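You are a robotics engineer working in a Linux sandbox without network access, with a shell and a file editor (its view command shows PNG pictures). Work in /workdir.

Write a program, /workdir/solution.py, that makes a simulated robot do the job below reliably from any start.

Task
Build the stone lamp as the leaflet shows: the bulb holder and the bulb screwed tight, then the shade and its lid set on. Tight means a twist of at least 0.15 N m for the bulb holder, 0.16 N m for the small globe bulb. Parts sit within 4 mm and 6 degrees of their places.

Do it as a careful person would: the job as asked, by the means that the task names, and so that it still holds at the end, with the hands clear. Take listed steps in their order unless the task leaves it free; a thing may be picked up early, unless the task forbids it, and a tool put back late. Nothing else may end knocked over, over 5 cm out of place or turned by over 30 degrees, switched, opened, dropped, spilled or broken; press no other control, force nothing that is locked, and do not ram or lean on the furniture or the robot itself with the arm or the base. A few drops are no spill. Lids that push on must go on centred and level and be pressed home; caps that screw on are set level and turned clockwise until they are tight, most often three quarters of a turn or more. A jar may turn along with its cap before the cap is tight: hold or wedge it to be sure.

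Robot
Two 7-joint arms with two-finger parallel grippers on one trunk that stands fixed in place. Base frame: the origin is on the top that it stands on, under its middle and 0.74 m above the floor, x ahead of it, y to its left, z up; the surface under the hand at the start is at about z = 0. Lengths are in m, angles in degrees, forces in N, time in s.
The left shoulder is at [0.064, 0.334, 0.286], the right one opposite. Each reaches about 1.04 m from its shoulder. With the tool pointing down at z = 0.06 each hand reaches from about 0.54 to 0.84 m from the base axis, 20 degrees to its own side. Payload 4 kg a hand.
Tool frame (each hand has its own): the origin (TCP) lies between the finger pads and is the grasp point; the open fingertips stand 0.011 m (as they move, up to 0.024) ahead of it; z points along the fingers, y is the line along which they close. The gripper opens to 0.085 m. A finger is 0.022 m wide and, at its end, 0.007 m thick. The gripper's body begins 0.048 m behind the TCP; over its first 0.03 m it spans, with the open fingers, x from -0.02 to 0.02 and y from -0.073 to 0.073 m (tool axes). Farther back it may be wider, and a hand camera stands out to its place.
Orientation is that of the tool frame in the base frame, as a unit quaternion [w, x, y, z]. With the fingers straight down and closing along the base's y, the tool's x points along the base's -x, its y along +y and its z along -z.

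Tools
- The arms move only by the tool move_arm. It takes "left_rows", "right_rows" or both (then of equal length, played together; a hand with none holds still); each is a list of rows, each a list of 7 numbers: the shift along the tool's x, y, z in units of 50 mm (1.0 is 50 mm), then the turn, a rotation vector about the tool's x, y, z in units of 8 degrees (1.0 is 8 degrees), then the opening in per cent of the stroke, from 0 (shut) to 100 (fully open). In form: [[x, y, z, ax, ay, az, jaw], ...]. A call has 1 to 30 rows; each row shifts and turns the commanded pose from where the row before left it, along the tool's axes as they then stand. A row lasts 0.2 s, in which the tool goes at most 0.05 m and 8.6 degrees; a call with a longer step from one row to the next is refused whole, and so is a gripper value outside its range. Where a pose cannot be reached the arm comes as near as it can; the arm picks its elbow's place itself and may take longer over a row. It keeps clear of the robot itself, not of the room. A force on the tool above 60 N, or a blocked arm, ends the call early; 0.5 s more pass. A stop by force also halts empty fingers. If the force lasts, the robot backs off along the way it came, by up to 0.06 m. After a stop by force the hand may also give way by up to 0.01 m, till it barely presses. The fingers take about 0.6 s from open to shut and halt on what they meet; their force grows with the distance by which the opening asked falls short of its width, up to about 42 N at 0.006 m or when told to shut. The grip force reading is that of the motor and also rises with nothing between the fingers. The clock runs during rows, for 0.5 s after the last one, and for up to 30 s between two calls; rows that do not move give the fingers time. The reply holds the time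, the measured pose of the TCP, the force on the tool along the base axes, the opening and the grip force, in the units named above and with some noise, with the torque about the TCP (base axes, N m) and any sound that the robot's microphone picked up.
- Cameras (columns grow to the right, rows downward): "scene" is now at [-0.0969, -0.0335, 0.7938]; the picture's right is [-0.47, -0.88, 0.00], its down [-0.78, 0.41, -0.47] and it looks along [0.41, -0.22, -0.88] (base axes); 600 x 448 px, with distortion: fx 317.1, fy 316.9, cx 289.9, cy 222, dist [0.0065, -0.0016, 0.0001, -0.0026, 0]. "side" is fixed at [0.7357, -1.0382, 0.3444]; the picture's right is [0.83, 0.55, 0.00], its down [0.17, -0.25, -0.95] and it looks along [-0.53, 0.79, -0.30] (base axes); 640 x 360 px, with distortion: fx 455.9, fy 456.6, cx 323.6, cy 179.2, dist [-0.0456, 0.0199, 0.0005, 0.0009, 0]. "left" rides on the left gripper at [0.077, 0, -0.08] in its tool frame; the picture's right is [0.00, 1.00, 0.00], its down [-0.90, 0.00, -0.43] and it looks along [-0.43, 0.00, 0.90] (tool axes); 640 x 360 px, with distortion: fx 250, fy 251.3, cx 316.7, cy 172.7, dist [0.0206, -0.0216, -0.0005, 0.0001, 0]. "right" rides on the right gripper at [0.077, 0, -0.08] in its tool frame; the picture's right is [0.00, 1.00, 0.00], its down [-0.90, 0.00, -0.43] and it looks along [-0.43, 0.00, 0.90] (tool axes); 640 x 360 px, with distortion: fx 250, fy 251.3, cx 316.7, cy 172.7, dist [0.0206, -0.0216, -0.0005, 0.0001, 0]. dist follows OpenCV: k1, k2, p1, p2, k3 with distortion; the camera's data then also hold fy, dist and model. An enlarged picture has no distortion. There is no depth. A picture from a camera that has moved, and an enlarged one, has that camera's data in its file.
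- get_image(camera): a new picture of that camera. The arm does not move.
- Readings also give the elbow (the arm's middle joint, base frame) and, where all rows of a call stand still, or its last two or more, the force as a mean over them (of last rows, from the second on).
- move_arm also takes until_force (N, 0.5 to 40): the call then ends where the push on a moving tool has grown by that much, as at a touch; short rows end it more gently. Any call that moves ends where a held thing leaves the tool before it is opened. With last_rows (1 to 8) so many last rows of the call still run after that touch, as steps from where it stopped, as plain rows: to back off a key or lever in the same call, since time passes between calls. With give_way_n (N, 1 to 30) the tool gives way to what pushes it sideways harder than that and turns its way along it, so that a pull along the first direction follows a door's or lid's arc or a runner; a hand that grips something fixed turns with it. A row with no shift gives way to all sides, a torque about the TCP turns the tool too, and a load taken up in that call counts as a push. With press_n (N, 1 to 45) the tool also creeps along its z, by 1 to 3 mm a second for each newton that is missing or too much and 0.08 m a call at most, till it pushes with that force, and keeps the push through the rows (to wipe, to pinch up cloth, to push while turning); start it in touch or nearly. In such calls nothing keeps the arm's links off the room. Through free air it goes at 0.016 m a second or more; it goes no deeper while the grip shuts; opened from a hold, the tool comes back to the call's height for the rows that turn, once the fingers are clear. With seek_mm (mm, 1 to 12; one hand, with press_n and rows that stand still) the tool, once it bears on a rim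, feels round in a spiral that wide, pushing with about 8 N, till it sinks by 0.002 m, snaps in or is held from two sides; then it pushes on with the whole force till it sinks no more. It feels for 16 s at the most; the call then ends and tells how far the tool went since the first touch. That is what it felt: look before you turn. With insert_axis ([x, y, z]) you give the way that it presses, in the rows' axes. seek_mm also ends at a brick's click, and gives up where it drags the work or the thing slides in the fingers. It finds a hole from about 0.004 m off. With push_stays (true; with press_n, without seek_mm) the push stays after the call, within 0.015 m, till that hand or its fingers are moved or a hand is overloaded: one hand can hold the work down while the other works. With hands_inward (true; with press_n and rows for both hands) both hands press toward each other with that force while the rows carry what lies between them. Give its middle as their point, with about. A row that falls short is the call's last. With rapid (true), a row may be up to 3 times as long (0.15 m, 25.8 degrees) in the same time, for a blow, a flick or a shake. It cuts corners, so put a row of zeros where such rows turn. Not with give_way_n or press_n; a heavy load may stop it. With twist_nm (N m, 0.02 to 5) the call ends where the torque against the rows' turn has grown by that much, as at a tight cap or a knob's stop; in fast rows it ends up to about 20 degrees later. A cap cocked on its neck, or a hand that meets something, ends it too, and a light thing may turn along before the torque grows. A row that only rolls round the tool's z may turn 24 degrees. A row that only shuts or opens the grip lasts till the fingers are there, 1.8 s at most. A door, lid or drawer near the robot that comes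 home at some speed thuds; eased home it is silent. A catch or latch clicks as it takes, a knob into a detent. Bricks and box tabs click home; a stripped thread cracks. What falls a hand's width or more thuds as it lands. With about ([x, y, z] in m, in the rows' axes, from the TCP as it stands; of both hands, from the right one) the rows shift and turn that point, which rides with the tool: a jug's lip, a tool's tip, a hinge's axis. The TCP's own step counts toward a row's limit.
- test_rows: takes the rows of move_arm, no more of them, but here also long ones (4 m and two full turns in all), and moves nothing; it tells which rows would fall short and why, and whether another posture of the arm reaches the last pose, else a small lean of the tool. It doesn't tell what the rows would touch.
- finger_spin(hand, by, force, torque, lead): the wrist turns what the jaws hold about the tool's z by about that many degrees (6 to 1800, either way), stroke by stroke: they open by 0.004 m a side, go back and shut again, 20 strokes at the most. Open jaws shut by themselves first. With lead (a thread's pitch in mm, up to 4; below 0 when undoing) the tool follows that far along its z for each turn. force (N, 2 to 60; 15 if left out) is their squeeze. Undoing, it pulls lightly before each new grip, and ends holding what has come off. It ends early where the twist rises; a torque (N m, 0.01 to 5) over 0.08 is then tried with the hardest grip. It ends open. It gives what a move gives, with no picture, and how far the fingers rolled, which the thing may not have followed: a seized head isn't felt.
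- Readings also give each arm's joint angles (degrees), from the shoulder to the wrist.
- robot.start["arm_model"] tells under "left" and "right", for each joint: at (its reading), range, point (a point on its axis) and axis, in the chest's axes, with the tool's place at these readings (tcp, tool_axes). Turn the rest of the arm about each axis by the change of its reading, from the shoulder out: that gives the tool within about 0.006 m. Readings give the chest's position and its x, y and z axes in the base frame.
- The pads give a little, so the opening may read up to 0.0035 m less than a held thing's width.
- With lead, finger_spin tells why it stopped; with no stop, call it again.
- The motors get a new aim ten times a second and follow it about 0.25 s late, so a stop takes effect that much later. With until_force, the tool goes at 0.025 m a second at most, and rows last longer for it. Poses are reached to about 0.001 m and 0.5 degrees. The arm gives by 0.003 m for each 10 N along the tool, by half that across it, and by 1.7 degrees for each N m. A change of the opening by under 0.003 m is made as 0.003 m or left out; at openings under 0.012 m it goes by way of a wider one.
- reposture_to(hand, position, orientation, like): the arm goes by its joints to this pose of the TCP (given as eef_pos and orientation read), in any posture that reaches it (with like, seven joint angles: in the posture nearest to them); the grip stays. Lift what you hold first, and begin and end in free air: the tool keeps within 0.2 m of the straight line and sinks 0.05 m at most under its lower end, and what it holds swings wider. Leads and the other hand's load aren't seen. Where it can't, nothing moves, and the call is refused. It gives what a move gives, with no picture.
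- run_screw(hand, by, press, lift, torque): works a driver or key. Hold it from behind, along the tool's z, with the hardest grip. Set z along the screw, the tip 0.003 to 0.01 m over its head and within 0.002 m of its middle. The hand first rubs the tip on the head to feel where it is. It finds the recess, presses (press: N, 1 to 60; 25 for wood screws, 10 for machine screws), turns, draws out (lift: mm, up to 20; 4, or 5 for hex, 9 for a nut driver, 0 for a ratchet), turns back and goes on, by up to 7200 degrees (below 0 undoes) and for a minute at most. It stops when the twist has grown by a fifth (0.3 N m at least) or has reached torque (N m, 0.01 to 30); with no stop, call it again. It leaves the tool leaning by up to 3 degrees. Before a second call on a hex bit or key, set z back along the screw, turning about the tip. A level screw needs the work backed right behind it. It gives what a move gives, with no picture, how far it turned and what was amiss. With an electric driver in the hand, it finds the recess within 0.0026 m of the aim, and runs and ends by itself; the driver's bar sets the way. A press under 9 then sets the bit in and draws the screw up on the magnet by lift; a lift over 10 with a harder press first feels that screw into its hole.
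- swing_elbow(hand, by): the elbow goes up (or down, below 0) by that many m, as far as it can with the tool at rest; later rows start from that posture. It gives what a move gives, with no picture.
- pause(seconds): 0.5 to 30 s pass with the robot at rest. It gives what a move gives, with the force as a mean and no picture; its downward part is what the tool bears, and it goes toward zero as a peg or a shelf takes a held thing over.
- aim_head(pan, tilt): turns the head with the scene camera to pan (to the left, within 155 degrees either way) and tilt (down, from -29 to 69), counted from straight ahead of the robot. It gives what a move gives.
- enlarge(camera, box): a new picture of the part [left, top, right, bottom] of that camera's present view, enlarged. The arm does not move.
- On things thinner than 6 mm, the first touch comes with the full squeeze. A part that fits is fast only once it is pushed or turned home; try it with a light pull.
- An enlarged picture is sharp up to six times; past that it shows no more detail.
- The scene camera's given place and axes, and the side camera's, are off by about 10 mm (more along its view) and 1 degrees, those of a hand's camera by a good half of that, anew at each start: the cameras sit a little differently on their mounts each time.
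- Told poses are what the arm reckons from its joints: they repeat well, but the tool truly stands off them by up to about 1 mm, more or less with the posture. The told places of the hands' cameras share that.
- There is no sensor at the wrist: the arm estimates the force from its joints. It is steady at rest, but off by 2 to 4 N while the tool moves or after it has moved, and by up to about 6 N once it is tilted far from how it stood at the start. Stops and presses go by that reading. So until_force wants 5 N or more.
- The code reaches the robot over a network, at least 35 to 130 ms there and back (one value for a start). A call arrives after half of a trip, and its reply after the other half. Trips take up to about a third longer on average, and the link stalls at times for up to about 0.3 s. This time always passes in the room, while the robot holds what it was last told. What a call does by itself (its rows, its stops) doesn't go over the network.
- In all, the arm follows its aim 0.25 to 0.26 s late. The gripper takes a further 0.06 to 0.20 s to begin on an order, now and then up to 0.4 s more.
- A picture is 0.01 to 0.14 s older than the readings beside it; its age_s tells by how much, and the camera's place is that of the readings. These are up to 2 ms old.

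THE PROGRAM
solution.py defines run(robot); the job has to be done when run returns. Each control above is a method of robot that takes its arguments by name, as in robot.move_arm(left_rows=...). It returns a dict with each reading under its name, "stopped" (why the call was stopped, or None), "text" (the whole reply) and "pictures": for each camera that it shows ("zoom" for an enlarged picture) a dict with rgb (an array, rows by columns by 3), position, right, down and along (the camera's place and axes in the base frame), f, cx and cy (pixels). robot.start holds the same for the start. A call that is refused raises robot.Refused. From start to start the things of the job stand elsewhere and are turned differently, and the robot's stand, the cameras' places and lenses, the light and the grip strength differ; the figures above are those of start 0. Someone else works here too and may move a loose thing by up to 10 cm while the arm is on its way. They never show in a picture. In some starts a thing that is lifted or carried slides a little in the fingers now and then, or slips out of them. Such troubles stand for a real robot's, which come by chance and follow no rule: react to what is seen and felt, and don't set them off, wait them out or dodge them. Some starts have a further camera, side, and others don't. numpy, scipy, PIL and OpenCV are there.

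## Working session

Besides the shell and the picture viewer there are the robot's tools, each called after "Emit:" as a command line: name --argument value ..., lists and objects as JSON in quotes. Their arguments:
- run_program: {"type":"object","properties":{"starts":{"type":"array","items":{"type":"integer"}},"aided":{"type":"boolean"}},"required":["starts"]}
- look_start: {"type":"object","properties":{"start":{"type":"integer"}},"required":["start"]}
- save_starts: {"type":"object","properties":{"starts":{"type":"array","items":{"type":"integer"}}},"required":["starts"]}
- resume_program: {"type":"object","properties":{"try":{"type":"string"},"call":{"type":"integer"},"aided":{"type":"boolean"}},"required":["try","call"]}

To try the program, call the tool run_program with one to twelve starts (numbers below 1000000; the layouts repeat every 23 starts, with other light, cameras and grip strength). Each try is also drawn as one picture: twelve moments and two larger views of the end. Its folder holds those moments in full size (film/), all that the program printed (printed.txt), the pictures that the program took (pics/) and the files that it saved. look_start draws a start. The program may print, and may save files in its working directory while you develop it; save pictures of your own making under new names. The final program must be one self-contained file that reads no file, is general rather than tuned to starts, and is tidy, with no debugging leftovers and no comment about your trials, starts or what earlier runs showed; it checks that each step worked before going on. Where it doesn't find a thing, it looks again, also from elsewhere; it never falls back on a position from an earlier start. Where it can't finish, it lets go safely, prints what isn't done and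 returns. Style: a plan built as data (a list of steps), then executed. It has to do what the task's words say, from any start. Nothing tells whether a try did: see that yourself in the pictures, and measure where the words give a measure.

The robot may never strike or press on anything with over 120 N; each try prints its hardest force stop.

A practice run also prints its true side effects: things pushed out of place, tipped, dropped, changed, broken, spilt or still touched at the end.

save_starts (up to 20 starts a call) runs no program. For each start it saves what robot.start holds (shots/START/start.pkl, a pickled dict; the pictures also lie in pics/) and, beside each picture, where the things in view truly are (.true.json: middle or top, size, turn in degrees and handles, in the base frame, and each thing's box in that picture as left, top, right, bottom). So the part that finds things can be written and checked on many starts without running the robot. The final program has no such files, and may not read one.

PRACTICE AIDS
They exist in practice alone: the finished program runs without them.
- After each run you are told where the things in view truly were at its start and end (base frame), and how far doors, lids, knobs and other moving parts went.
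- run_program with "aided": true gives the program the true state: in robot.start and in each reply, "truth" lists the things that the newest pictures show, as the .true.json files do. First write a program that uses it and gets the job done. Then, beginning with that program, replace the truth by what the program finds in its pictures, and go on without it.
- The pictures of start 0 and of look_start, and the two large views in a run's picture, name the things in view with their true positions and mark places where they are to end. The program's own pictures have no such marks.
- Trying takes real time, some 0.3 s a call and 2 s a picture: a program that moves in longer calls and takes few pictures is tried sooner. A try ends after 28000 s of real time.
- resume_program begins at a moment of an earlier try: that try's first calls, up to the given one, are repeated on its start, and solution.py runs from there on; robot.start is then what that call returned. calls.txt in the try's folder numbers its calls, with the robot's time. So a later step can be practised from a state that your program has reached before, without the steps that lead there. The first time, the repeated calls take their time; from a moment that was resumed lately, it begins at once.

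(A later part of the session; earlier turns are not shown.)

```bash
cd /workdir && cat src/h_survey.py src/k_job.py tmp/dev.py tmp/x5.py tmp/t1.py tmp/t10.py tmp/t11.py tmp/t12.py tmp/t7.py
```

```text
# ----------------------------------------------------------------------------- board, leaflet and lamp

def flat_grid(xs, ys, height):
    return np.stack([*np.meshgrid(xs, ys, indexing="ij"), np.full((len(xs), len(ys)), height)], axis=-1)


def greyness(views, points):
    """At these points: 1 where the views show grey or white, -1 where they show wood."""
    total = np.zeros(points.shape[:2])
    for view in views:
        total += view.shows(points) * (2 * view.sample(view.paint("grey"), points) - 1)
    return total / len(views)


def best_place(evidence, inside, around):
    """Where a mask is most unlike the band around it: the cell, and by how much."""
    kernel = inside / inside.sum() - around / around.sum()
    scores = cv2.filter2D(evidence, -1, kernel, borderType=cv2.BORDER_CONSTANT)
    return np.unravel_index(scores.argmax(), scores.shape), float(scores.max())


def find_board(views):
    """The board's pose: a grey rectangle with wood all round it."""
    cell = 0.005
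    grid = flat_grid(np.arange(0, 0.8, cell), np.arange(-0.9, 0.9, cell), BOARD_TOP)
    evidence = np.zeros(grid.shape[:2])
    for view in views:
        warm, seen = tones(view.sample(view.rgb, grid), view.grey)[1], view.shows(grid)
        evidence += seen * np.clip((np.percentile(warm[seen], [15, 85]).mean() - warm) / 0.15, -1, 1) / len(views)
    patch = flat_grid(np.arange(-55, 56) * cell, np.arange(-85, 86) * cell, 0)
    trials = []
    for yaw in range(-24, 25, 3):
        outside = box_distance((patch @ rot_z(yaw))[..., :2], 0, BOARD_HALF - BOARD_TRIM)
        place, score = best_place(evidence, (outside < 0) & (outside > -0.04), (outside > 0.004) & (outside < 0.025))
        trials.append((score, Pose(grid[place] * [1, 1, 0], rot_z(yaw))))
    score, board = max(trials, key=lambda trial: trial[0])
    if score < 0.5:
        raise Trouble("the board is not to be seen")
    return board


def board_grey(view, board):
    """The colour that the lit board has in this camera."""
    grid = board.outward(flat_grid(*(np.linspace(-0.9, 0.9, 60) * half for half in BOARD_HALF), BOARD_TOP))
    colours = view.sample(view.rgb, grid)[view.shows(grid)]
    if len(colours) < 300:
        raise Trouble("too little of the board is in view")
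    light, warm, _ = tones(colours, view.grey)
    plain = np.abs(warm - np.median(warm)) < 0.1
    return np.median(colours[plain & (light >= np.percentile(light[plain], 30))], axis=0)


def align_board(room, views, reaches):
    """Puts the border of the board's grey top on the pictures' edges."""
    half = BOARD_HALF - BOARD_TRIM
    spots, normals = [], []
    for k, sign in product((0, 1), (1, -1)):
        for along in np.arange(0.01 - half[1 - k], half[1 - k] - 0.005, 0.006):
            spots.append([*np.roll([sign * half[k], along], k), BOARD_TOP])
            normals.append([*np.roll([sign, 0], k), 0])
    for reach in reaches:
        points, across = room.board.outward(np.array(spots)), np.array(normals) @ room.board.R.T
        rows, offsets, weights = [np.zeros((0, 3))], [[]], [[]]
        for view in views:
            seen = view.shows(points) & ~hidden_by(room.things())(view, points)
            if seen.sum() > 8:
                offset, plain, _ = find_edges(view, "grey", points[seen], across[seen], seen[seen], reach)
                rows.append(np.column_stack([across[seen, :2], np.cross(points - room.board.p, across)[seen, 2]]))
                offsets.append(offset)
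                weights.append(plain)
        step = solve(np.vstack(rows), np.concatenate(offsets), np.concatenate(weights), reach, np.eye(3), np.zeros(3))
        room.board = Pose(room.board.p + [*step[:2], 0], rot_z(np.degrees(step[2])) @ room.board.R)


def find_leaflet(views, board):
    """The middle of the leaflet's foot: a pale slope that rises from the wood behind the board."""
    cell, trials = 0.005, []
    ys = np.arange(-0.7, 0.7, cell)
    width = np.abs(np.arange(-50, 51) * cell)[None] - LEAFLET_HALF
    for x in BOARD_HALF[0] + np.arange(0.01, 0.2, 0.004):
        slope = flat_grid(np.linspace(0.002, 0.02, 4), ys, 0)
        slope[..., 2] = slope[..., 0] / np.tan(np.radians(LEAFLET_LEAN))
        before = flat_grid(np.array([-0.009, -0.004]), ys, 0)
        pale, wood = (greyness(views, board.outward(g + [x, 0, 0])).mean(axis=0) for g in (slope, before))
        (_, at), score = best_place((pale - np.maximum(wood, -0.5))[None], width < 0, width > 0)
        trials.append((score, board @ Pose(np.array([x, ys[at], 0]))))
    score, foot = max(trials, key=lambda trial: trial[0])
    return foot if score > 0.3 else None


def find_lamp(views, board):
    """The lamp's foot is the one wide round thing on the board."""
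    cell = 0.004
    grid = board.outward(flat_grid(*(np.arange(-half, half, cell) for half in BOARD_HALF + 0.03), 0.025))
    brown = sum(view.shows(grid) * view.sample(view.paint("brown"), grid) for view in views) / len(views)
    far = np.linalg.norm(flat_grid(*[np.arange(-22, 23) * cell] * 2, 0), axis=-1)
    place, score = best_place(brown - 0.5 * greyness(views, grid), far < 0.06, (far > 0.07) & (far < 0.085))
    if score < 0.35:
        raise Trouble("the lamp base is not to be seen")
    return Pose(np.append(grid[place][:2], BOARD_TOP))


def align_lamp(room, views, reaches, in_hand=(), arm=None):
    """Puts the lamp's lines on the pictures' edges and tells how well they fit. Given the arm,
    it also works out how the camera truly sits on that hand."""
    for reach in reaches:
        pieces, rows, offsets, weights = room.lamp_pieces(), [], [], []
        for view, piece in product(views, pieces[:2] + pieces[2:][-3:]):
            if piece[0] is FOOT and reach < 0.002:
                continue
            others = [other for other in pieces if other is not piece] + room.things()[len(pieces):] + list(in_hand)
            points, across, offset, weight, _ = match(*piece, view, reach, 0.002, hidden_by(others))
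            camera = view.camera
            rows.append(np.hstack([across[:, :2], -across @ camera.R, np.cross(across, points - camera.p) @ camera.R]))
            offsets.append(offset)
            weights.append(weight)
        rows, offsets, weights = np.vstack(rows), np.concatenate(offsets), np.concatenate(weights)
        firm, off = np.diag([0.1] * 2 + [1e4] * 6), np.zeros(8)
        if arm is not None:
            firm = np.diag([0.1, 0.1, 0.4, 0.4, 0.1, 0.2, 0.2, 0.2])
            off[2:] = *arm.mount.p, *Rotation.from_matrix(arm.mount.R).as_rotvec()
        step = solve(rows, offsets, weights, reach, firm, -firm @ off)
        room.lamp = room.lamp.shifted([*step[:2], 0])
        if arm is not None:
            arm.mount = arm.mount @ Pose(step[2:5], turn(step[5:]))
            for view in views:
                view.mount = arm.mount
    return float(np.sum(weights / (1 + (offsets / 0.0006) ** 2)) / max(len(weights), 40))


def viewpoints(arm, target, distance, lean, aside=0.0, floor=0.11):
    """Clear poses from which the hand's camera shows the target, above the fingertips."""
    ray = unit(np.array([np.tan(np.radians(aside)), -0.15, 1]))
    offset, balls = CAMERA.outward(distance * ray), arm.balls()
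    poses = [Pose(target - R @ offset, R) for R in (downward(heading, lean) for heading in range(0, 360, 15))]
    return [pose for pose in poses if arm.slack(pose) > 3 and arm.clearance([pose], balls, floor) > 0.03]


def calibrate(arm):
    """Views the lamp from several sides, which tells where it is and how the camera sits."""
    room, views = arm.room, []
    stations = [(-130, 0.27, 5, 15), (-75, 0.25, -25, -20), (-20, 0.33, -5, 0), (30, 0.25, -25, 20),
                (80, 0.27, 5, -15), (130, 0.25, -20, 0)]
    for wrist_turn, distance, lean, aside in stations:
        poses = viewpoints(arm, room.on_lamp(0.08).p, distance, lean, aside)
        poses.sort(key=lambda pose: abs(arm.solve(pose)[6] - wrist_turn))
        pose = next((pose for pose in poses[:3] if arm.route(pose)), None)
        if pose is not None:
            arm.travel(pose)
            views.append(arm.close_up(room.on_lamp(0.05).p, 0.1))
            align_lamp(room, views[-1:], (0.016, 0.01, 0.006, 0.004, 0.002))
            views += [arm.close_up(room.on_lamp(0.03).p, 0.03), arm.close_up(room.on_lamp(0.15).p, 0.025)]
    reaches = (0.012, 0.008, 0.005, 0.003, 0.002, 0.0015, 0.0012, 0.001)
    if len(views) < 9 or align_lamp(room, views, reaches, arm=arm) < 0.15:
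        raise Trouble(f"the {arm.name} camera's views of the lamp do not agree")


# ----------------------------------------------------------------------------- the job

class Builder:
    def __init__(self, robot):
        self.robot, self.room, readings = robot, Room(), dict(robot.start)
        self.arms = [Arm(robot, readings, self.room, name) for name in ("left", "right")]
        self.arms[0].other, self.arms[1].other = self.arms[::-1]

    def spread(self, x, y, apart, height):
        """Puts both hands side by side, high over the table."""
        goals = {arm: Pose(np.array([x, y + arm.side * apart, height]), downward(0)) for arm in self.arms}
        for arm in sorted(self.arms, key=lambda arm: -arm.other.pose.gap(goals[arm])[0]):
            arm.travel(goals[arm])

    def find_workplace(self):
        room = self.room
        for arm in self.arms:
            arm.follow(arm.pose.raised(max(0, 0.4 - arm.pose.p[2])))
        for place in ((0.42, 0, 0.25, 0.45), (0.36, 0, 0.2, 0.5), (0.48, 0, 0.3, 0.42)):
            self.spread(*place)
            views = [arm.view() for arm in self.arms]
            try:
                room.board = find_board(views)
                for arm, view in zip(self.arms, views):
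                    arm.grey = view.grey = board_grey(view, room.board)
                room.lamp = find_lamp(views, room.board)
            except Trouble as trouble:
                print(f"Looking again: {trouble}.")
                continue
            align_board(room, views, (0.012, 0.008, 0.005))
            room.leaflet = find_leaflet(views, room.board)
            return
        raise Trouble("the board with the lamp base is not to be found")

    def calibrate_cameras(self):
        for arm in self.arms:
            arm.other.park()
            calibrate(arm)


import pickle, time, sys, traceback
LOG=[]; TRUTH={}; TAG=['']
def _picture(self, box=(0,0,640,360)):
    r=self.robot.enlarge(camera=self.name, box=[float(v) for v in box]); p=r['pictures']['zoom']
    for t in r.get('truth') or []: TRUTH[t['name'],tuple(t['centre'])]=t
    f=sys._getframe(); names=[]
    while f: names.append(f.f_code.co_name); f=f.f_back
    LOG.append(dict(tag=TAG[0],by=[n for n in names[1:7] if n not in('view','close_up') and n[0]!='<'][:3],cam=self.name,box=box,pic={k:v for k,v in p.items() if k!='rgb'},truth=r.get('truth'),
        st={k:v for k,v in self.readings.items() if k.startswith(('left','right','t')) and k not in('text','truth')},grey=self.grey,mount=(self.mount.p,self.mount.R),shape=p['rgb'].shape))
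    return p
Arm.picture=_picture
def _p(x): return None if x is None else (x.p,x.R)
def dump(b,name='state.pkl'):
    r=b.room
    pickle.dump(dict(board=_p(r.board),leaflet=_p(r.leaflet),lamp=_p(r.lamp),built=r.built,parts=[(p.kind,_p(p.pose),p.score) for p in r.parts],
        arms={a.name:dict(mount=_p(a.mount),grey=a.grey) for a in b.arms},readings={k:v for k,v in b.arms[0].readings.items() if k not in('pictures','truth')}),open(name,'wb'))
    pickle.dump(LOG,open('log.pkl','wb'))
def run(robot):
    b=Builder(robot); room=b.room
    try:
        b.find_workplace(); TAG[0]='cal'
        for arm in b.arms:
            arm.other.park(); calibrate(arm)
            print(arm.name,(arm.mount.p*1000).round(1),Rotation.from_matrix(arm.mount.R).as_rotvec(degrees=True).round(2),room.lamp.p.round(4),arm.readings['t'],len(LOG))
        bx,by=room.board.p[:2]; TAG[0]='wide'
        b.spread(bx+.09,by,.22,.38)
        align_board(room,[a.view() for a in b.arms],(.008,.005,.003)); print(room.board.p.round(4))
        T=[t for t in TRUTH.values() if 'leaf' not in t['name'] and 'base' not in t['name']]
        for arm in b.arms:
            for t in T:
                if (t['centre'][1]-by)*arm.side>-.02: TAG[0]='far '+t['name']; arm.close_up(np.array(t['centre']),.06)
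        for arm in b.arms:
            arm.other.park(); n=0
            for t in T:
                c=np.array(t['centre'])
                if (c[1]-by)*arm.side<0 or ('stone' in t['name'] and not t['tilt'] and 'white' not in t['name']) or ('spacer' in t['name'] and not t['tilt'] and n>0): continue
                n+='spacer' in t['name']; TAG[0]='near '+t['name']; used=[]
                for lean in (15,-10,-35):
                    P=viewpoints(arm,c,.22,lean,0,.07)
                    P.sort(key=lambda p:-min([angle_between(p.R[:,1],u) for u in used]+[100])+.2*p.gap(arm.pose)[1])
                    p=next((p for p in P[:4] if p.p[2]>.13 and arm.route(p)),None)
                    if p is None: continue
                    used.append(p.R[:,1]); arm.travel(p); arm.close_up(c,np.linalg.norm(t['size'][1:])*.6+.005)
    finally: dump(b)
import sys,time; sys.path.insert(0,'tmp')
from load import load,img
for f in ('a_geometry','b_shapes','c_vision','d_hand','e_room','f_find','g_arm','h_survey'): exec(open(f'src/{f}.py').read())
def things(l):
    T=l['truth']; return T['things'] if isinstance(T,dict) else T
def kind(n): return {'brass spacer':'spacer','bulb holder':'holder','small globe bulb':'bulb','amber lamp shade':'shade','brass shade lid':'lid','lamp base':'base'}.get(n,n.replace(' disc',''))
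def toolpose(l):
    h=l['cam']; q=l['st'][h+'_orientation']; return Pose(np.array(l['st'][h+'_eef_pos']),Rotation.from_quat([*q[1:],q[0]]).as_matrix())
def view(l,grey,mount=None):
    p=dict(l['pic']); p['rgb']=img(l)[...,::-1]
    if l['cam']=='scene': return View(p,grey)
    return View(p,grey,mount,toolpose(l),l['st'][l['cam']+'_opening'])
def greyof(L,h):
    l=[l for l in L if l['tag']=='tile' and l['cam']==h]
    px=np.vstack([img(k)[::4,::4,::-1].reshape(-1,3) for k in l]).astype(float)
    lg=np.log(px+6); m=(np.abs(lg[:,0]-lg[:,2])<.2)&(px[:,1]>55)&(px[:,1]<150)
    return np.median(px[m],0)
def draw(v,shape,pose,im=None,col=None):
    im=np.clip(v.rgb[...,::-1]*1.2,0,255).astype('u1').copy() if im is None else im
    P,A,O=shape.lines(pose.inward(v.camera.p),shape.radius/10); P=pose.outward(P); s=v.shows(P)
    for q,o in zip(v.project(P)[s],O[s]): cv2.circle(im,(int(round(q[0]*16)),int(round(q[1]*16))),20,col or ((0,255,0) if o else (255,0,255)),-1,cv2.LINE_AA,4)
    return im
def sheet(ims,cols,out='tmp/a.png'):
    while len(ims)%cols: ims.append(ims[0]*0)
    cv2.imwrite(out,np.vstack([np.hstack(ims[i:i+cols]) for i in range(0,len(ims),cols)]))
import pickle
def U(x): return None if x is None else Pose(*x)
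def state(run,name='state.pkl'):
    S=pickle.load(open(f'{run}/{name}','rb')); room=Room(); room.board,room.leaflet,room.lamp=U(S['board']),U(S['leaflet']),U(S['lamp'])
    room.built=S['built']; room.parts=[Part(k,U(p),s) for k,p,s in S['parts']]
    arms=[Arm(None,S['readings'],room,n) for n in ('left','right')]; arms[0].other,arms[1].other=arms[::-1]
    for a in arms: a.mount=U(S['arms'][a.name]['mount']); a.grey=S['arms'][a.name]['grey']
    return room,{a.name:a for a in arms}
def av(l,arms): return view(l,arms[l['cam']].grey,arms[l['cam']].mount)
def sq(im,n): 
    s=n/max(im.shape[:2]); o=np.zeros((n,n,3),'u1'); r=cv2.resize(im,None,fx=s,fy=s,interpolation=cv2.INTER_AREA)[:n,:n]; o[:r.shape[0],:r.shape[1]]=r; return o
def suggest(shape,obs,reach=.001,name=''):
    """obs: list of (pose, view, hidden). prints per-corner corrections"""
    n=len(shape.corners); A=[];B=[];W=[]
    for pose,v,hid in obs:
        P,X,o,w,_=match(shape,pose,v,reach,shape.radius/14,hid)
        if not len(P): continue
        q=pose.inward(P); x=X@pose.R; r=np.hypot(q[:,0],q[:,1]); rz=np.column_stack([r,q[:,2]]); J=np.column_stack([(x[:,:2]*q[:,:2]).sum(1)/r,x[:,2]])
        t=np.clip(((rz[:,None]-shape.corners)*shape.sides).sum(2)/(shape.sides**2).sum(1),0,1)
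        d=np.linalg.norm(rz[:,None]-shape.corners-t[...,None]*shape.sides,axis=2); i=d.argmin(1); t=t[np.arange(len(i)),i]
        a=np.zeros((len(i),n,2)); a[np.arange(len(i)),i]+=(1-t)[:,None]*J; a[np.arange(len(i)),(i+1)%n]+=t[:,None]*J
        A.append(a.reshape(len(i),-1));B.append(o);W.append(w)
    A,B,W=np.vstack(A),np.concatenate(B),np.concatenate(W)
    st=solve(A,B,W,reach,np.eye(2*n)*1.0,np.zeros(2*n)).reshape(n,2); cnt=np.linalg.norm(A.reshape(len(A),n,2),axis=2)
    print(name,' '.join(f"({c[0]*1e3:.1f}{s[0]*1e3:+.1f},{c[1]*1e3:.1f}{s[1]*1e3:+.1f})n{int(k.sum())}q{(k*W).sum()/max(k.sum(),1):.2f}" for c,s,k in zip(shape.corners,st,cnt.T) if k.sum()>20))
RUNS=['runs/018_start4']+[f'runs/019_start{s}' for s in (0,2,3,6,8)]
exec(open('tmp/t1.py').read())
obs=[]; out={}
for run in RUNS:
    L=load(run); room,arms=state(run)
    for h,a in arms.items():
        V=[av(l,arms) for l in L if l['tag']=='cal' and l['cam']==h]; m0=a.mount
        sc=align_lamp(room,V,(.002,.0015,.0012,.001,.001,.001),arm=a); out[run,h]=(a.mount.p,a.mount.R)
        per=[]; lamp=room.lamp
        for i in range(0,len(V),3):
            align_lamp(room,V[i+1:i+3],(.0015,.001)); per.append(np.linalg.norm(room.lamp.p-lamp.p)*1e3); obs+=[(room.lamp,v,None) for v in V[i+1:i+3]]; room.lamp=lamp
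        print(run[-6:],h,(a.mount.p*1000).round(1),Rotation.from_matrix(a.mount.R).as_rotvec(degrees=True).round(2),(lamp.p[:2]*1e3).round(1),round(sc,2),np.round(per,1))
        for v in V: v.cache={}
suggest(ROD,obs,.001); suggest(FOOT,[(p,v,hidden_by([(ROD,p)])) for p,v,_ in obs[::2]],.002)
pickle.dump(out,open('tmp/mounts.pkl','wb'))
exec(open('tmp/t1.py').read())
import collections,os
M=pickle.load(open('tmp/mounts.pkl','rb')); obs=collections.defaultdict(list); ims=[]; want=sys.argv[1].split(',')
GT=pickle.load(open('tmp/gt.pkl','rb')) if os.path.exists('tmp/gt.pkl') else {}
for run in RUNS:
    L=load(run); room,arms=state(run)
    for h,a in arms.items(): a.mount=U(M[run,h])
    G=collections.defaultdict(list)
    for l in L:
        if l['tag'].startswith('near') and any(w in l['tag'] for w in want):
            v=av(l,arms); T=[t for t in things(l) if t['name']==l['tag'][5:]]
            if not T: continue
            t=min(T,key=lambda t:np.linalg.norm(v.project(np.array(t['centre']))-[320,180]))
            if np.linalg.norm(v.project(np.array(t['centre']))-[320,180])<60: G[t['name'],tuple(t['centre']),t['tilt']].append(v)
    for (name,c,tilt),V in G.items():
        k=kind(name); S=SHAPES[k]; best=[]
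        starts=[U(GT[run,name,c])] if (run,name,c) in GT else [Pose(np.array(c)-a*S.height/2,upright_on(a)) for a in ([UP] if tilt<3 else [direction(h,tilt) for h in range(0,360,30)])]
        for p in starts:
            p=fit(S,p,V,(.004,.0025,.0015),None,tilt<3); best.append((agreement(S,p,V,None,.002),p))
        p=fit(S,max(best,key=lambda b:b[0])[1],V,FINE,None,tilt<3); GT[run,name,c]=(p.p,p.R)
        own=[fit(S,p,[v],FINE) for v in V]
        print(run[-6:],k,len(V),'tilt',tilt,round(p.tilt,1),((S.middle(p)-c)*1e3).round(1),'single',[f"{np.linalg.norm(S.middle(o)-S.middle(p))*1e3:.1f}/{angle_between(o.axis,p.axis):.0f}" for o in own],[round(merit(S,p,v),2) for v in V])
        obs[k]+=[(fit(S,p,[v],FINE[1:3],S.lowest(p),True),v,None) for v in V]; ims+=[sq(draw(v,S,p)[:,141:499],300) for v in V]
        for v in V: v.cache={}
for k in obs: suggest(SHAPES[k],obs[k],.001,k)
pickle.dump(GT,open('tmp/gt.pkl','wb'))
sheet(ims[:int(sys.argv[2])],6)
exec(open('tmp/t1.py').read())
for run in RUNS[:4]:
    L=load(run); room,arms=state(run); out=[]
    for l in L[::4]:
        v=av(l,arms); ys,xs=np.mgrid[5:355:10,5:635:10]; P=np.array([v.ground((x,y),.012) for x,y in zip(xs.ravel(),ys.ravel())])
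        m=(box_distance(room.board.inward(P)[:,:2],0,BOARD_HALF)<-.01)&v.shows(P); li,wa,go=tones(v.rgb[ys.ravel(),xs.ravel()],v.grey); m&=np.abs(wa)<.12
        if m.sum()>100: out.append(f"{l['tag'][:1]}{np.percentile(li[m],80):.2f}/{np.median(wa[m]):.2f}")
    print(' '.join(out))
exec(open('tmp/t1.py').read())
FAM={'brass':['spacer','holder','lid','yellow stone','shade'],'white':['white stone','bulb']}
FAM['yellow']=FAM['amber']=FAM['brass']
ims=[]; want=sys.argv[1].split(',')
for s in map(int,sys.argv[2:]):
    L=load(f'runs/009_start{s}'); G={h:greyof(L,h) for h in ('left','right')}
    base=[t for l in L for t in things(l) if t['name']=='lamp base'][0]
    room=Room(); room.lamp=Pose(np.array([*base['centre'][:2],.012])); room.board=Pose(np.array([*base['centre'][:2],0])+[.035,-.035,0])
    for l in L:
        if l['box'] is None or l['tag']=='tile' or not any(w in l['tag'] for w in want): continue
        v=view(l,G[l['cam']]); T=[t for t in things(l) if t['name']==l['tag']]
        if not T: continue
        t=min(T,key=lambda t:np.linalg.norm(v.project(np.array(t['centre']))-[320,180])); k=kind(t['name'])
        c=v.project(np.array(t['centre'])); m=(v.paint(SHAPES[k].paint)>.5).astype('u1')
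        for i in range(4):
            yy,xx=np.nonzero(m); n=np.hypot(xx-c[0],yy-c[1])<SHAPES[k].size*.6*v.f/.47; c=np.array([xx[n].mean(),yy[n].mean()])
        t0=time.time(); res=[identify([q],v,c,room) for q in FAM.get(SHAPES[k].paint,[k])]; res.sort(key=lambda p:-p.score); p=res[0]
        bad=p.kind!=k or abs(p.pose.tilt-min(t['tilt'],180-t['tilt'] if SHAPES[k].flips else 999))>4
        print(s,k,'->',[(r.kind,round(r.score,2)) for r in res[:2]],'tilt',t['tilt'],round(p.pose.tilt),np.round((p.middle-t['centre'])*1000),f'{time.time()-t0:.1f}s','BAD' if bad else '')
        im=draw(v,p.shape,p.pose); u=int(np.clip(c[0]-150,0,340)); im=cv2.resize(im,(640,360))[30:330,u:u+300]; ims.append(cv2.resize(im,(240,240),interpolation=cv2.INTER_AREA))
sheet(ims,7)
```

```bash
cd /workdir && cat tmp/load.py tmp/lst.py tmp/mont.py tmp/build.sh; ls runs/019_start0 runs/019_start0/pics | head -30; ls shots | head -40; python3 tmp/lst.py 2>&1 | head -60
```

```text
import pickle,glob,cv2,numpy as np
from scipy.spatial.transform import Rotation as Rot
def load(run):
    L=pickle.load(open(run+'/log.pkl','rb'))
    fs=[f for f in sorted(glob.glob(run+'/pics/*.png'),key=lambda f:int(f.split('/')[-1].split('_')[0])) if '/000_' not in f]
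    assert len(fs)==len(L),(len(fs),len(L))
    for l,f in zip(L,fs): l['file']=f
    return L
def img(l): return cv2.imread(l['file'])
def proj(p,P):
    d=P-p['position']; z=d@p['along']; return np.stack([p['cx']+p['f']*(d@p['right'])/z,p['cy']+p['f']*(d@p['down'])/z],-1)
def rect(l,O,A,B,ar,br,res,grid=10):
    a=np.arange(ar[0],ar[1],res); b=np.arange(br[1],br[0],-res)
    P=np.array(O)+a[None,:,None]*1e-3*np.array(A)+b[:,None,None]*1e-3*np.array(B)
    uv=proj(l['pic'],P).astype('f4'); im=cv2.remap(img(l),uv[...,0],uv[...,1],cv2.INTER_CUBIC)
    im=(255*(im/255.)**.7).astype('u1'); ov=im.copy()
    for v in range(int(np.ceil(ar[0]/grid))*grid,int(ar[1]),grid):
        x=int(round((v-ar[0])/res)); cv2.line(ov,(x,0),(x,len(b)),(255,255,0) if v else (0,0,255),1); cv2.putText(im,str(v),(x+1,10),0,.33,(0,0,255),1); cv2.putText(ov,str(v),(x+1,10),0,.33,(0,0,255),1)
    for v in range(int(np.ceil(br[0]/grid))*grid,int(br[1]),grid):
        y=int(round((br[1]-v)/res)); cv2.line(ov,(0,y),(len(a),y),(255,255,0) if v else (0,0,255),1); cv2.putText(im,str(v),(0,y-1),0,.33,(0,0,255),1);cv2.putText(ov,str(v),(0,y-1),0,.33,(0,0,255),1)
    return cv2.addWeighted(im,.7,ov,.3,0)
import json,glob,pickle,sys
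for s in map(int,sys.argv[1:]):
    seen={}
    for f in sorted(glob.glob(f'shots/{s}/pics/*.true.json')):
        for t in json.load(open(f))['things']:
            seen[(t['name'],tuple(t['centre']))]=t
    d=pickle.load(open(f'shots/{s}/start.pkl','rb'))
    print('==',s,'L',d['left_eef_pos'],'R',d['right_eef_pos'],d['head pan, tilt'],d['chest position'],list(d['pictures']))
    print('   '+'; '.join(f"{t['name'].replace(' stone disc','').replace('brass ','').replace('small globe ','').replace('amber lamp ','')} {t['centre'][0]:.2f},{t['centre'][1]:.2f},{t['centre'][2]:.3f}"+(f" T{t['tilt']}" if t['tilt'] else '')+(f" Y{t['yaw']}" if 'leaf' in t['name'] else '') for k,t in sorted(seen.items())))
import sys,cv2,numpy as np
# mont.py out cols width files...
out,cols,w=sys.argv[1],int(sys.argv[2]),int(sys.argv[3])
ims=[]
for f in sys.argv[4:]:
    i=cv2.imread(f); h=int(w*360/640); s=min(w/i.shape[1],h/i.shape[0]); i=cv2.resize(i,None,fx=s,fy=s,interpolation=cv2.INTER_AREA if s<1 else cv2.INTER_CUBIC)
    c=np.zeros((h,w,3),np.uint8); c[:i.shape[0],:i.shape[1]]=i[:h,:w]; cv2.putText(c,f.split('/')[-1][:-4],(3,14),0,.45,(0,255,255),1); ims.append(c)
while len(ims)%cols: ims.append(ims[0]*0)
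cv2.imwrite(out,np.vstack([np.hstack(ims[i:i+cols]) for i in range(0,len(ims),cols)]))
#!/bin/bash
cd /workdir; cat src/[a-z]_*.py "$@" > solution.py; python -m py_compile solution.py
runs/019_start0:
calls.txt
film
film.png
log.pkl
pics
printed.txt
solution.py
state.pkl

runs/019_start0/pics:
000_left.json
000_left.png
000_right.json
000_right.png
000_scene.json
000_scene.png
000_side.json
000_side.png
007_zoom.json
007_zoom.png
008_zoom.json
008_zoom.png
012_zoom.json
012_zoom.png
013_zoom.json
013_zoom.png
014_zoom.json
014_zoom.png
017_zoom.json
0
1
10
11
12
13
14
15
16
17
18
19
2
20
21
22
23
24
25
26
27
3
4
5
6
7
8
9
```

View /workdir/start0/pics/000_scene.png

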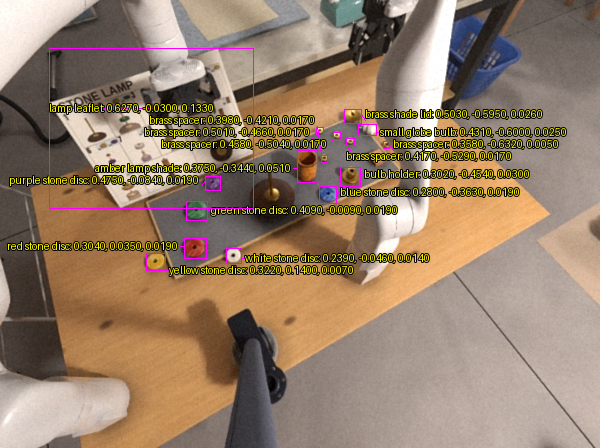

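```bash
cd /workdir && python3 tmp/lst.py $(seq 0 22) | sed 's/lamp //g; s/bulb holder/holder/g; s/shade lid/lid/g' | cut -c1-520
```

```text
== 0 L [0.4511, -0.0885, 0.2926] R [0.4739, -0.5842, 0.2631] [-28.0, 62.0] [-0.0002, 0.0, 0.2858] ['scene', 'right', 'left', 'side']
   shade 0.38,-0.34,0.051; blue 0.28,-0.36,0.019; lid 0.50,-0.59,0.026; spacer 0.36,-0.63,0.005; spacer 0.40,-0.42,0.017; spacer 0.42,-0.53,0.017; spacer 0.46,-0.50,0.017; spacer 0.50,-0.47,0.017; holder 0.30,-0.45,0.030; green 0.41,-0.01,0.019; leaflet 0.63,-0.03,0.133 Y-90.0; purple 0.47,-0.08,0.019; red 0.30,0.04,0.019; bulb 0.43,-0.60,0.025 T75; white 0.24,-0.05,0.014 T25; yellow 0.32,0.14,0.007
== 1 L [0.4321, 0.4543, 0.3378] R [0.3748, 0.0295, 0.308] [20.5, 67.5] [0.0, 0.0001, 0.2857] ['scene', 'right', 'left', 'side']
   shade 0.39,0.12,0.051; blue 0.16,0.41,0.019; lid 0.43,-0.10,0.021 T20; spacer 0.26,0.18,0.017; spacer 0.31,0.19,0.017; spacer 0.35,0.04,0.017; spacer 0.36,-0.17,0.005; spacer 0.38,0.19,0.017; holder 0.19,0.01,0.030; green 0.34,0.48,0.019; leaflet 0.53,0.46,0.133 Y-90.0; purple 0.37,0.40,0.019; red 0.37,0.60,0.019; bulb 0.25,0.10,0.025 T75; white 0.26,0.48,0.019; yellow 0.16,0.49,0.019
== 2 L [0.4169, 0.5389, 0.2936] R [0.3752, 0.0302, 0.3116] [32.4, 55.9] [-0.0001, -0.0, 0.2858] ['scene', 'right', 'left', 'side']
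   shade 0.29,-0.15,0.039; blue 0.16,0.46,0.019; lid 0.29,0.06,0.026; spacer 0.28,0.16,0.017; spacer 0.35,0.23,0.017; spacer 0.36,0.01,0.017; spacer 0.36,0.07,0.017; spacer 0.39,0.18,0.017; holder 0.20,0.07,0.030; green 0.38,0.43,0.019; leaflet 0.53,0.47,0.133 Y-90.0; purple 0.39,0.29,0.019; red 0.23,0.64,0.013 T14; bulb 0.23,-0.03,0.031 T98; white 0.14,0.57,0.015 T28; yellow 0.36,0.58,0.019
== 3 L [0.4238, 0.1782, 0.3569] R [0.4397, -0.1348, 0.322] [7.1, 67.1] [-0.0002, -0.0, 0.2859] ['scene', 'right', 'left', 'side']
   shade 0.32,-0.26,0.051; blue 0.26,0.39,0.019; lid 0.22,-0.33,0.020 T17; spacer 0.23,-0.20,0.017; spacer 0.25,-0.02,0.017; spacer 0.38,-0.34,0.005; spacer 0.40,-0.23,0.017; spacer 0.42,0.02,0.011 T43; holder 0.37,0.12,0.030; green 0.33,0.29,0.019; leaflet 0.53,0.27,0.133 Y-90.0; purple 0.39,0.24,0.019; red 0.17,0.42,0.014 T18; bulb 0.23,-0.06,0.025 T75; white 0.20,0.32,0.019; yellow 0.36,0.36,0.019
== 4 L [0.4379, 0.6117, 0.273] R [0.3714, 0.0589, 0.3228] [19.0, 61.4] [0.0001, 0.0001, 0.2857] ['scene', 'right', 'left', 'side']
   shade 0.43,0.04,0.046 T17; blue 0.15,0.46,0.019; lid 0.42,-0.09,0.022 T22; spacer 0.24,0.19,0.017; spacer 0.27,-0.12,0.011 T48; spacer 0.34,0.13,0.017; spacer 0.38,0.15,0.017; spacer 0.41,0.22,0.017; holder 0.21,0.09,0.030; green 0.34,0.48,0.019; leaflet 0.53,0.47,0.133 Y-90.0; purple 0.39,0.40,0.019; red 0.37,0.32,0.019; bulb 0.22,-0.07,0.044; white 0.26,0.45,0.019; yellow 0.37,0.64,0.007
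== 5 L [0.4592, -0.0259, 0.3677] R [0.4246, -0.6212, 0.285] [-17.6, 57.8] [0.0001, -0.0001, 0.2858] ['scene', 'right', 'left', 'side']
   shade 0.34,-0.33,0.051; blue 0.45,-0.14,0.019; lid 0.39,-0.48,0.026; spacer 0.34,-0.41,0.017; spacer 0.41,-0.41,0.017; spacer 0.42,-0.63,0.005; spacer 0.47,-0.28,0.017; spacer 0.52,-0.30,0.005; holder 0.30,-0.47,0.030; green 0.47,0.01,0.019; leaflet 0.63,-0.03,0.133 Y-90.0; purple 0.24,0.05,0.017 T32; red 0.38,0.12,0.016 T20; bulb 0.56,-0.52,0.014 T75; white 0.24,-0.11,0.014 T24; yellow 0.48,0.14,0.007
== 6 L [0.4659, 0.2797, 0.2913] R [0.4538, -0.073, 0.2897] [-7.4, 63.9] [-0.0001, 0.0, 0.2859] ['scene', 'right', 'left', 'side']
   shade 0.38,-0.39,0.045 T14; blue 0.18,0.16,0.019; lid 0.40,-0.20,0.026; spacer 0.24,-0.06,0.017; spacer 0.27,-0.22,0.017; spacer 0.39,-0.29,0.017; spacer 0.41,-0.06,0.017; spacer 0.42,-0.10,0.011 T90; holder 0.19,-0.15,0.030; green 0.34,0.35,0.019; leaflet 0.52,0.20,0.133 Y-90.0; purple 0.39,0.05,0.019; red 0.22,0.27,0.019; bulb 0.28,-0.35,0.025 T75; white 0.15,0.36,0.016 T32; yellow 0.24,0.37,0.015 T23
== 7 L [0.459, -0.0239, 0.3677] R [0.4143, -0.4703, 0.3411] [-33.6, 65.6] [0.0, 0.0001, 0.2857] ['scene', 'right', 'left', 'side']
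   shade 0.38,-0.64,0.039; blue 0.28,0.13,0.013 T16; lid 0.29,-0.48,0.026; spacer 0.23,-0.38,0.017; spacer 0.28,-0.41,0.017; spacer 0.29,-0.33,0.017; spacer 0.31,-0.37,0.017; spacer 0.39,-0.49,0.017; holder 0.20,-0.45,0.030; green 0.14,0.08,0.017 T22; leaflet 0.53,-0.03,0.133 Y-90.0; purple 0.18,-0.33,0.019; red 0.37,0.09,0.019; bulb 0.38,-0.37,0.025 T75; white 0.20,-0.08,0.019; yellow 0.37,-0.18,0.019
== 8 L [0.5422, -0.0353, 0.2898] R [0.4192, -0.5909, 0.2736] [-29.2, 67.0] [0.0, -0.0, 0.2857] ['scene', 'right', 'left', 'side']
   shade 0.39,-0.65,0.039; blue 0.18,-0.01,0.019; lid 0.34,-0.48,0.026; spacer 0.22,-0.36,0.017; spacer 0.25,-0.64,0.005; spacer 0.29,-0.55,0.017; spacer 0.33,-0.37,0.017; spacer 0.33,-0.55,0.017; holder 0.20,-0.48,0.030; green 0.36,-0.19,0.019; leaflet 0.53,-0.03,0.133 Y-90.0; purple 0.23,-0.11,0.019; red 0.28,0.13,0.013 T14; bulb 0.40,-0.41,0.026 T75; white 0.09,-0.01,0.007; yellow 0.36,0.13,0.013 T17
== 9 L [0.4231, 0.4922, 0.3618] R [0.3761, 0.0105, 0.2857] [22.1, 68.8] [-0.0, 0.0, 0.2859] ['scene', 'right', 'left', 'side']
   shade 0.22,-0.14,0.039; blue 0.19,0.40,0.019; lid 0.23,0.12,0.026; spacer 0.24,0.19,0.017; spacer 0.32,0.15,0.017; spacer 0.36,0.17,0.017; spacer 0.37,0.26,0.017; spacer 0.38,-0.14,0.005; holder 0.19,0.02,0.030; green 0.30,0.45,0.019; leaflet 0.53,0.47,0.133 Y-90.0; purple 0.39,0.37,0.019; red 0.28,0.64,0.007; bulb 0.32,0.04,0.025 T75; white 0.37,0.45,0.019; yellow 0.21,0.54,0.019
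== 10 L [0.5434, -0.0097, 0.3038] R [0.3961, -0.503, 0.355] [-26.8, 59.9] [-0.0001, 0.0, 0.2858] ['scene', 'right', 'left', 'side']
   shade 0.45,-0.57,0.051; blue 0.48,0.05,0.019; lid 0.39,-0.48,0.026; spacer 0.34,-0.66,0.005; spacer 0.34,-0.40,0.017; spacer 0.41,-0.63,0.005; spacer 0.45,-0.34,0.017; spacer 0.51,-0.55,0.017; holder 0.29,-0.48,0.030; green 0.24,0.06,0.015 T17; leaflet 0.62,-0.06,0.133 Y-89.0; purple 0.47,-0.15,0.019; red 0.44,-0.06,0.019; bulb 0.39,-0.40,0.026 T75; white 0.24,-0.19,0.015 T30; yellow 0.41,0.14,0.007
== 11 L [0.4559, -0.0599, 0.3683] R [0.458, -0.5151, 0.3215] [-24.0, 63.3] [0.0001, 0.0001, 0.2858] ['scene', 'right', 'left', 'side']
   shade 0.39,-0.34,0.051; blue 0.18,-0.10,0.019; lid 0.31,-0.56,0.026; spacer 0.23,-0.53,0.017; spacer 0.26,-0.36,0.017; spacer 0.30,-0.38,0.017; spacer 0.38,-0.54,0.017; spacer 0.42,-0.58,0.005; holder 0.18,-0.39,0.030; green 0.16,0.10,0.019; leaflet 0.53,-0.03,0.133 Y-90.0; purple 0.39,-0.15,0.019; red 0.29,0.14,0.007; bulb 0.27,-0.68,0.013 T75; white 0.20,0.00,0.019; yellow 0.38,0.07,0.019
== 12 L [0.4425, 0.4311, 0.3234] R [0.376, -0.0212, 0.2716] [14.5, 57.5] [-0.0002, 0.0, 0.2858] ['scene', 'right', 'left', 'side']
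   shade 0.51,-0.21,0.046 T18; blue 0.37,0.30,0.019; lid 0.43,-0.03,0.026; spacer 0.35,-0.15,0.017; spacer 0.39,0.06,0.017; spacer 0.41,-0.16,0.017; spacer 0.48,-0.11,0.017; spacer 0.54,0.13,0.005 T180; holder 0.30,0.07,0.030; green 0.41,0.39,0.019; leaflet 0.63,0.37,0.133 Y-90.0; purple 0.47,0.27,0.019; red 0.24,0.51,0.016 T21; bulb 0.44,-0.26,0.013 T75; white 0.24,0.38,0.016 T34; yellow 0.46,0.49,0.019
== 13 L [0.4559, -0.0567, 0.3684] R [0.3921, -0.4732, 0.2972] [-22.5, 62.6] [-0.0, -0.0001, 0.2857] ['scene', 'right', 'left', 'side']
   shade 0.31,-0.63,0.046 T18; blue 0.15,-0.01,0.019; lid 0.36,-0.37,0.026; spacer 0.29,-0.40,0.017; spacer 0.29,-0.31,0.017; spacer 0.39,-0.52,0.017; spacer 0.40,-0.28,0.017; spacer 0.40,-0.47,0.017; holder 0.21,-0.43,0.030; green 0.26,0.11,0.019; leaflet 0.53,-0.03,0.133 Y-89.0; purple 0.14,-0.12,0.014 T23; red 0.17,0.12,0.016 T23; bulb 0.39,-0.57,0.026 T75; white 0.25,-0.10,0.019; yellow 0.34,0.03,0.019
== 14 L [0.5228, 0.2939, 0.2614] R [0.4474, -0.1057, 0.2724] [6.3, 64.5] [-0.0001, -0.0, 0.2857] ['scene', 'right', 'left', 'side']
   shade 0.30,-0.24,0.051; blue 0.18,0.20,0.019; lid 0.23,-0.02,0.026; spacer 0.27,-0.31,0.017; spacer 0.32,-0.35,0.005; spacer 0.35,0.02,0.017; spacer 0.40,0.01,0.017; spacer 0.42,-0.09,0.005; holder 0.20,-0.17,0.030; green 0.33,0.26,0.019; leaflet 0.53,0.27,0.133 Y-90.0; purple 0.36,0.17,0.019; red 0.20,0.43,0.014 T16; bulb 0.37,-0.33,0.013 T75; white 0.35,0.43,0.007; yellow 0.35,0.36,0.019
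== 15 L [0.4083, 0.212, 0.2954] R [0.3594, -0.112, 0.3644] [-3.9, 62.7] [-0.0001, -0.0, 0.2858] ['scene', 'right', 'left', 'side']
   shade 0.25,-0.34,0.045 T13; blue 0.23,0.24,0.019; lid 0.25,-0.03,0.026; spacer 0.30,-0.16,0.017; spacer 0.35,-0.17,0.017; spacer 0.40,-0.15,0.017; spacer 0.42,-0.22,0.005; spacer 0.42,-0.34,0.005; holder 0.21,-0.13,0.030; green 0.36,0.28,0.019; leaflet 0.53,0.27,0.133 Y-90.0; purple 0.37,0.19,0.019; red 0.30,0.39,0.019; bulb 0.40,-0.01,0.025 T75; white 0.22,0.38,0.019; yellow 0.39,0.38,0.019
== 16 L [0.4566, -0.0566, 0.3676] R [0.3962, -0.4709, 0.3198] [-28.9, 63.2] [0.0001, -0.0, 0.2857] ['scene', 'right', 'left', 'side']
   shade 0.37,-0.48,0.051; blue 0.18,-0.10,0.019; lid 0.22,-0.65,0.014; spacer 0.28,-0.42,0.017; spacer 0.28,-0.55,0.017; spacer 0.32,-0.41,0.017; spacer 0.37,-0.30,0.017; spacer 0.42,-0.38,0.011 T90; holder 0.19,-0.39,0.030; green 0.15,0.01,0.019; leaflet 0.53,-0.01,0.133 Y-90.0; purple 0.27,0.11,0.019; red 0.17,0.10,0.019; bulb 0.27,-0.35,0.026 T75; white 0.27,0.02,0.019; yellow 0.38,0.05,0.019
== 17 L [0.4277, 0.169, 0.3405] R [0.4371, -0.143, 0.3053] [3.4, 63.0] [-0.0001, -0.0001, 0.2858] ['scene', 'right', 'left', 'side']
   shade 0.40,-0.13,0.051; blue 0.21,0.21,0.019; lid 0.37,-0.35,0.014; spacer 0.28,-0.17,0.017; spacer 0.28,-0.01,0.017; spacer 0.41,0.02,0.017; spacer 0.42,-0.25,0.010 T38; spacer 0.42,-0.05,0.005; holder 0.18,-0.15,0.030; green 0.32,0.21,0.019; leaflet 0.53,0.27,0.133 Y-91.0; purple 0.36,0.12,0.019; red 0.26,0.42,0.016 T23; bulb 0.22,-0.06,0.026 T75; white 0.22,0.33,0.019; yellow 0.34,0.40,0.019
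== 18 L [0.4524, -0.0866, 0.3177] R [0.3966, -0.5733, 0.3079] [-21.7, 56.2] [-0.0001, 0.0001, 0.2859] ['scene', 'right', 'left', 'side']
   shade 0.48,-0.63,0.046 T16; blue 0.48,-0.19,0.019; lid 0.34,-0.35,0.026; spacer 0.33,-0.65,0.005; spacer 0.35,-0.44,0.017; spacer 0.40,-0.43,0.017; spacer 0.41,-0.32,0.017; spacer 0.42,-0.54,0.017; holder 0.29,-0.45,0.030; green 0.44,-0.01,0.019; leaflet 0.63,-0.01,0.133 Y-90.0; purple 0.43,-0.10,0.019; red 0.30,0.07,0.019; bulb 0.49,-0.51,0.025 T75; white 0.47,0.09,0.019; yellow 0.39,0.06,0.019
== 19 L [0.4807, 0.4041, 0.3533] R [0.4576, -0.0482, 0.2675] [10.2, 63.2] [0.0001, 0.0002, 0.2858] ['scene', 'right', 'left', 'side']
   shade 0.43,-0.21,0.045 T15; blue 0.35,0.19,0.019; lid 0.28,-0.25,0.014; spacer 0.29,-0.15,0.017; spacer 0.34,-0.25,0.005; spacer 0.34,0.05,0.017; spacer 0.34,-0.19,0.017; spacer 0.39,-0.12,0.017; holder 0.18,-0.06,0.030; green 0.30,0.38,0.019; leaflet 0.53,0.39,0.133 Y-90.0; purple 0.33,0.30,0.019; red 0.14,0.42,0.016 T22; bulb 0.27,0.02,0.025 T75; white 0.20,0.35,0.019; yellow 0.36,0.54,0.007
== 20 L [0.4527, -0.0743, 0.3673] R [0.4311, -0.5852, 0.3026] [-29.1, 50.1] [0.0001, 0.0001, 0.2857] ['scene', 'right', 'left', 'side']
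   shade 0.46,-0.64,0.045 T14; blue 0.28,0.02,0.019; lid 0.40,-0.49,0.026; spacer 0.32,-0.63,0.005; spacer 0.37,-0.64,0.005; spacer 0.38,-0.43,0.017; spacer 0.42,-0.33,0.017; spacer 0.49,-0.51,0.017; holder 0.29,-0.41,0.030; green 0.48,-0.07,0.019; leaflet 0.63,-0.03,0.133 Y-90.0; purple 0.24,-0.13,0.014 T22; red 0.28,0.11,0.019; bulb 0.37,-0.38,0.026 T75; white 0.49,-0.21,0.019; yellow 0.44,0.13,0.013 T19
== 21 L [0.4524, -0.0846, 0.3108] R [0.3969, -0.4855, 0.3394] [-23.9, 50.3] [-0.0, 0.0002, 0.2857] ['scene', 'right', 'left', 'side']
   shade 0.52,-0.60,0.046 T16; blue 0.40,0.12,0.017 T25; lid 0.33,-0.65,0.014; spacer 0.32,-0.34,0.017; spacer 0.40,-0.34,0.017; spacer 0.41,-0.41,0.017; spacer 0.49,-0.25,0.017; spacer 0.52,-0.52,0.011 T41; holder 0.31,-0.45,0.030; green 0.44,-0.01,0.019; leaflet 0.62,-0.02,0.133 Y-90.0; purple 0.48,-0.11,0.019; red 0.26,0.10,0.019; bulb 0.42,-0.65,0.013 T75; white 0.24,-0.04,0.013 T23; yellow 0.47,0.10,0.019
== 22 L [0.4035, 0.4912, 0.3426] R [0.3712, 0.0606, 0.3215] [14.9, 58.8] [-0.0001, 0.0001, 0.2858] ['scene', 'right', 'left', 'side']
   shade 0.44,-0.23,0.046 T18; blue 0.27,0.37,0.019; lid 0.39,0.01,0.026; spacer 0.37,-0.23,0.005; spacer 0.45,-0.01,0.017; spacer 0.47,0.09,0.017; spacer 0.52,0.01,0.005; spacer 0.54,0.13,0.005 T180; holder 0.28,0.04,0.030; green 0.36,0.36,0.019; base 0.34,0.18,0.092; purple 0.45,0.30,0.019; red 0.36,0.49,0.019; bulb 0.49,-0.11,0.026 T75; white 0.46,0.46,0.019; yellow 0.25,0.51,0.016 T27
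```

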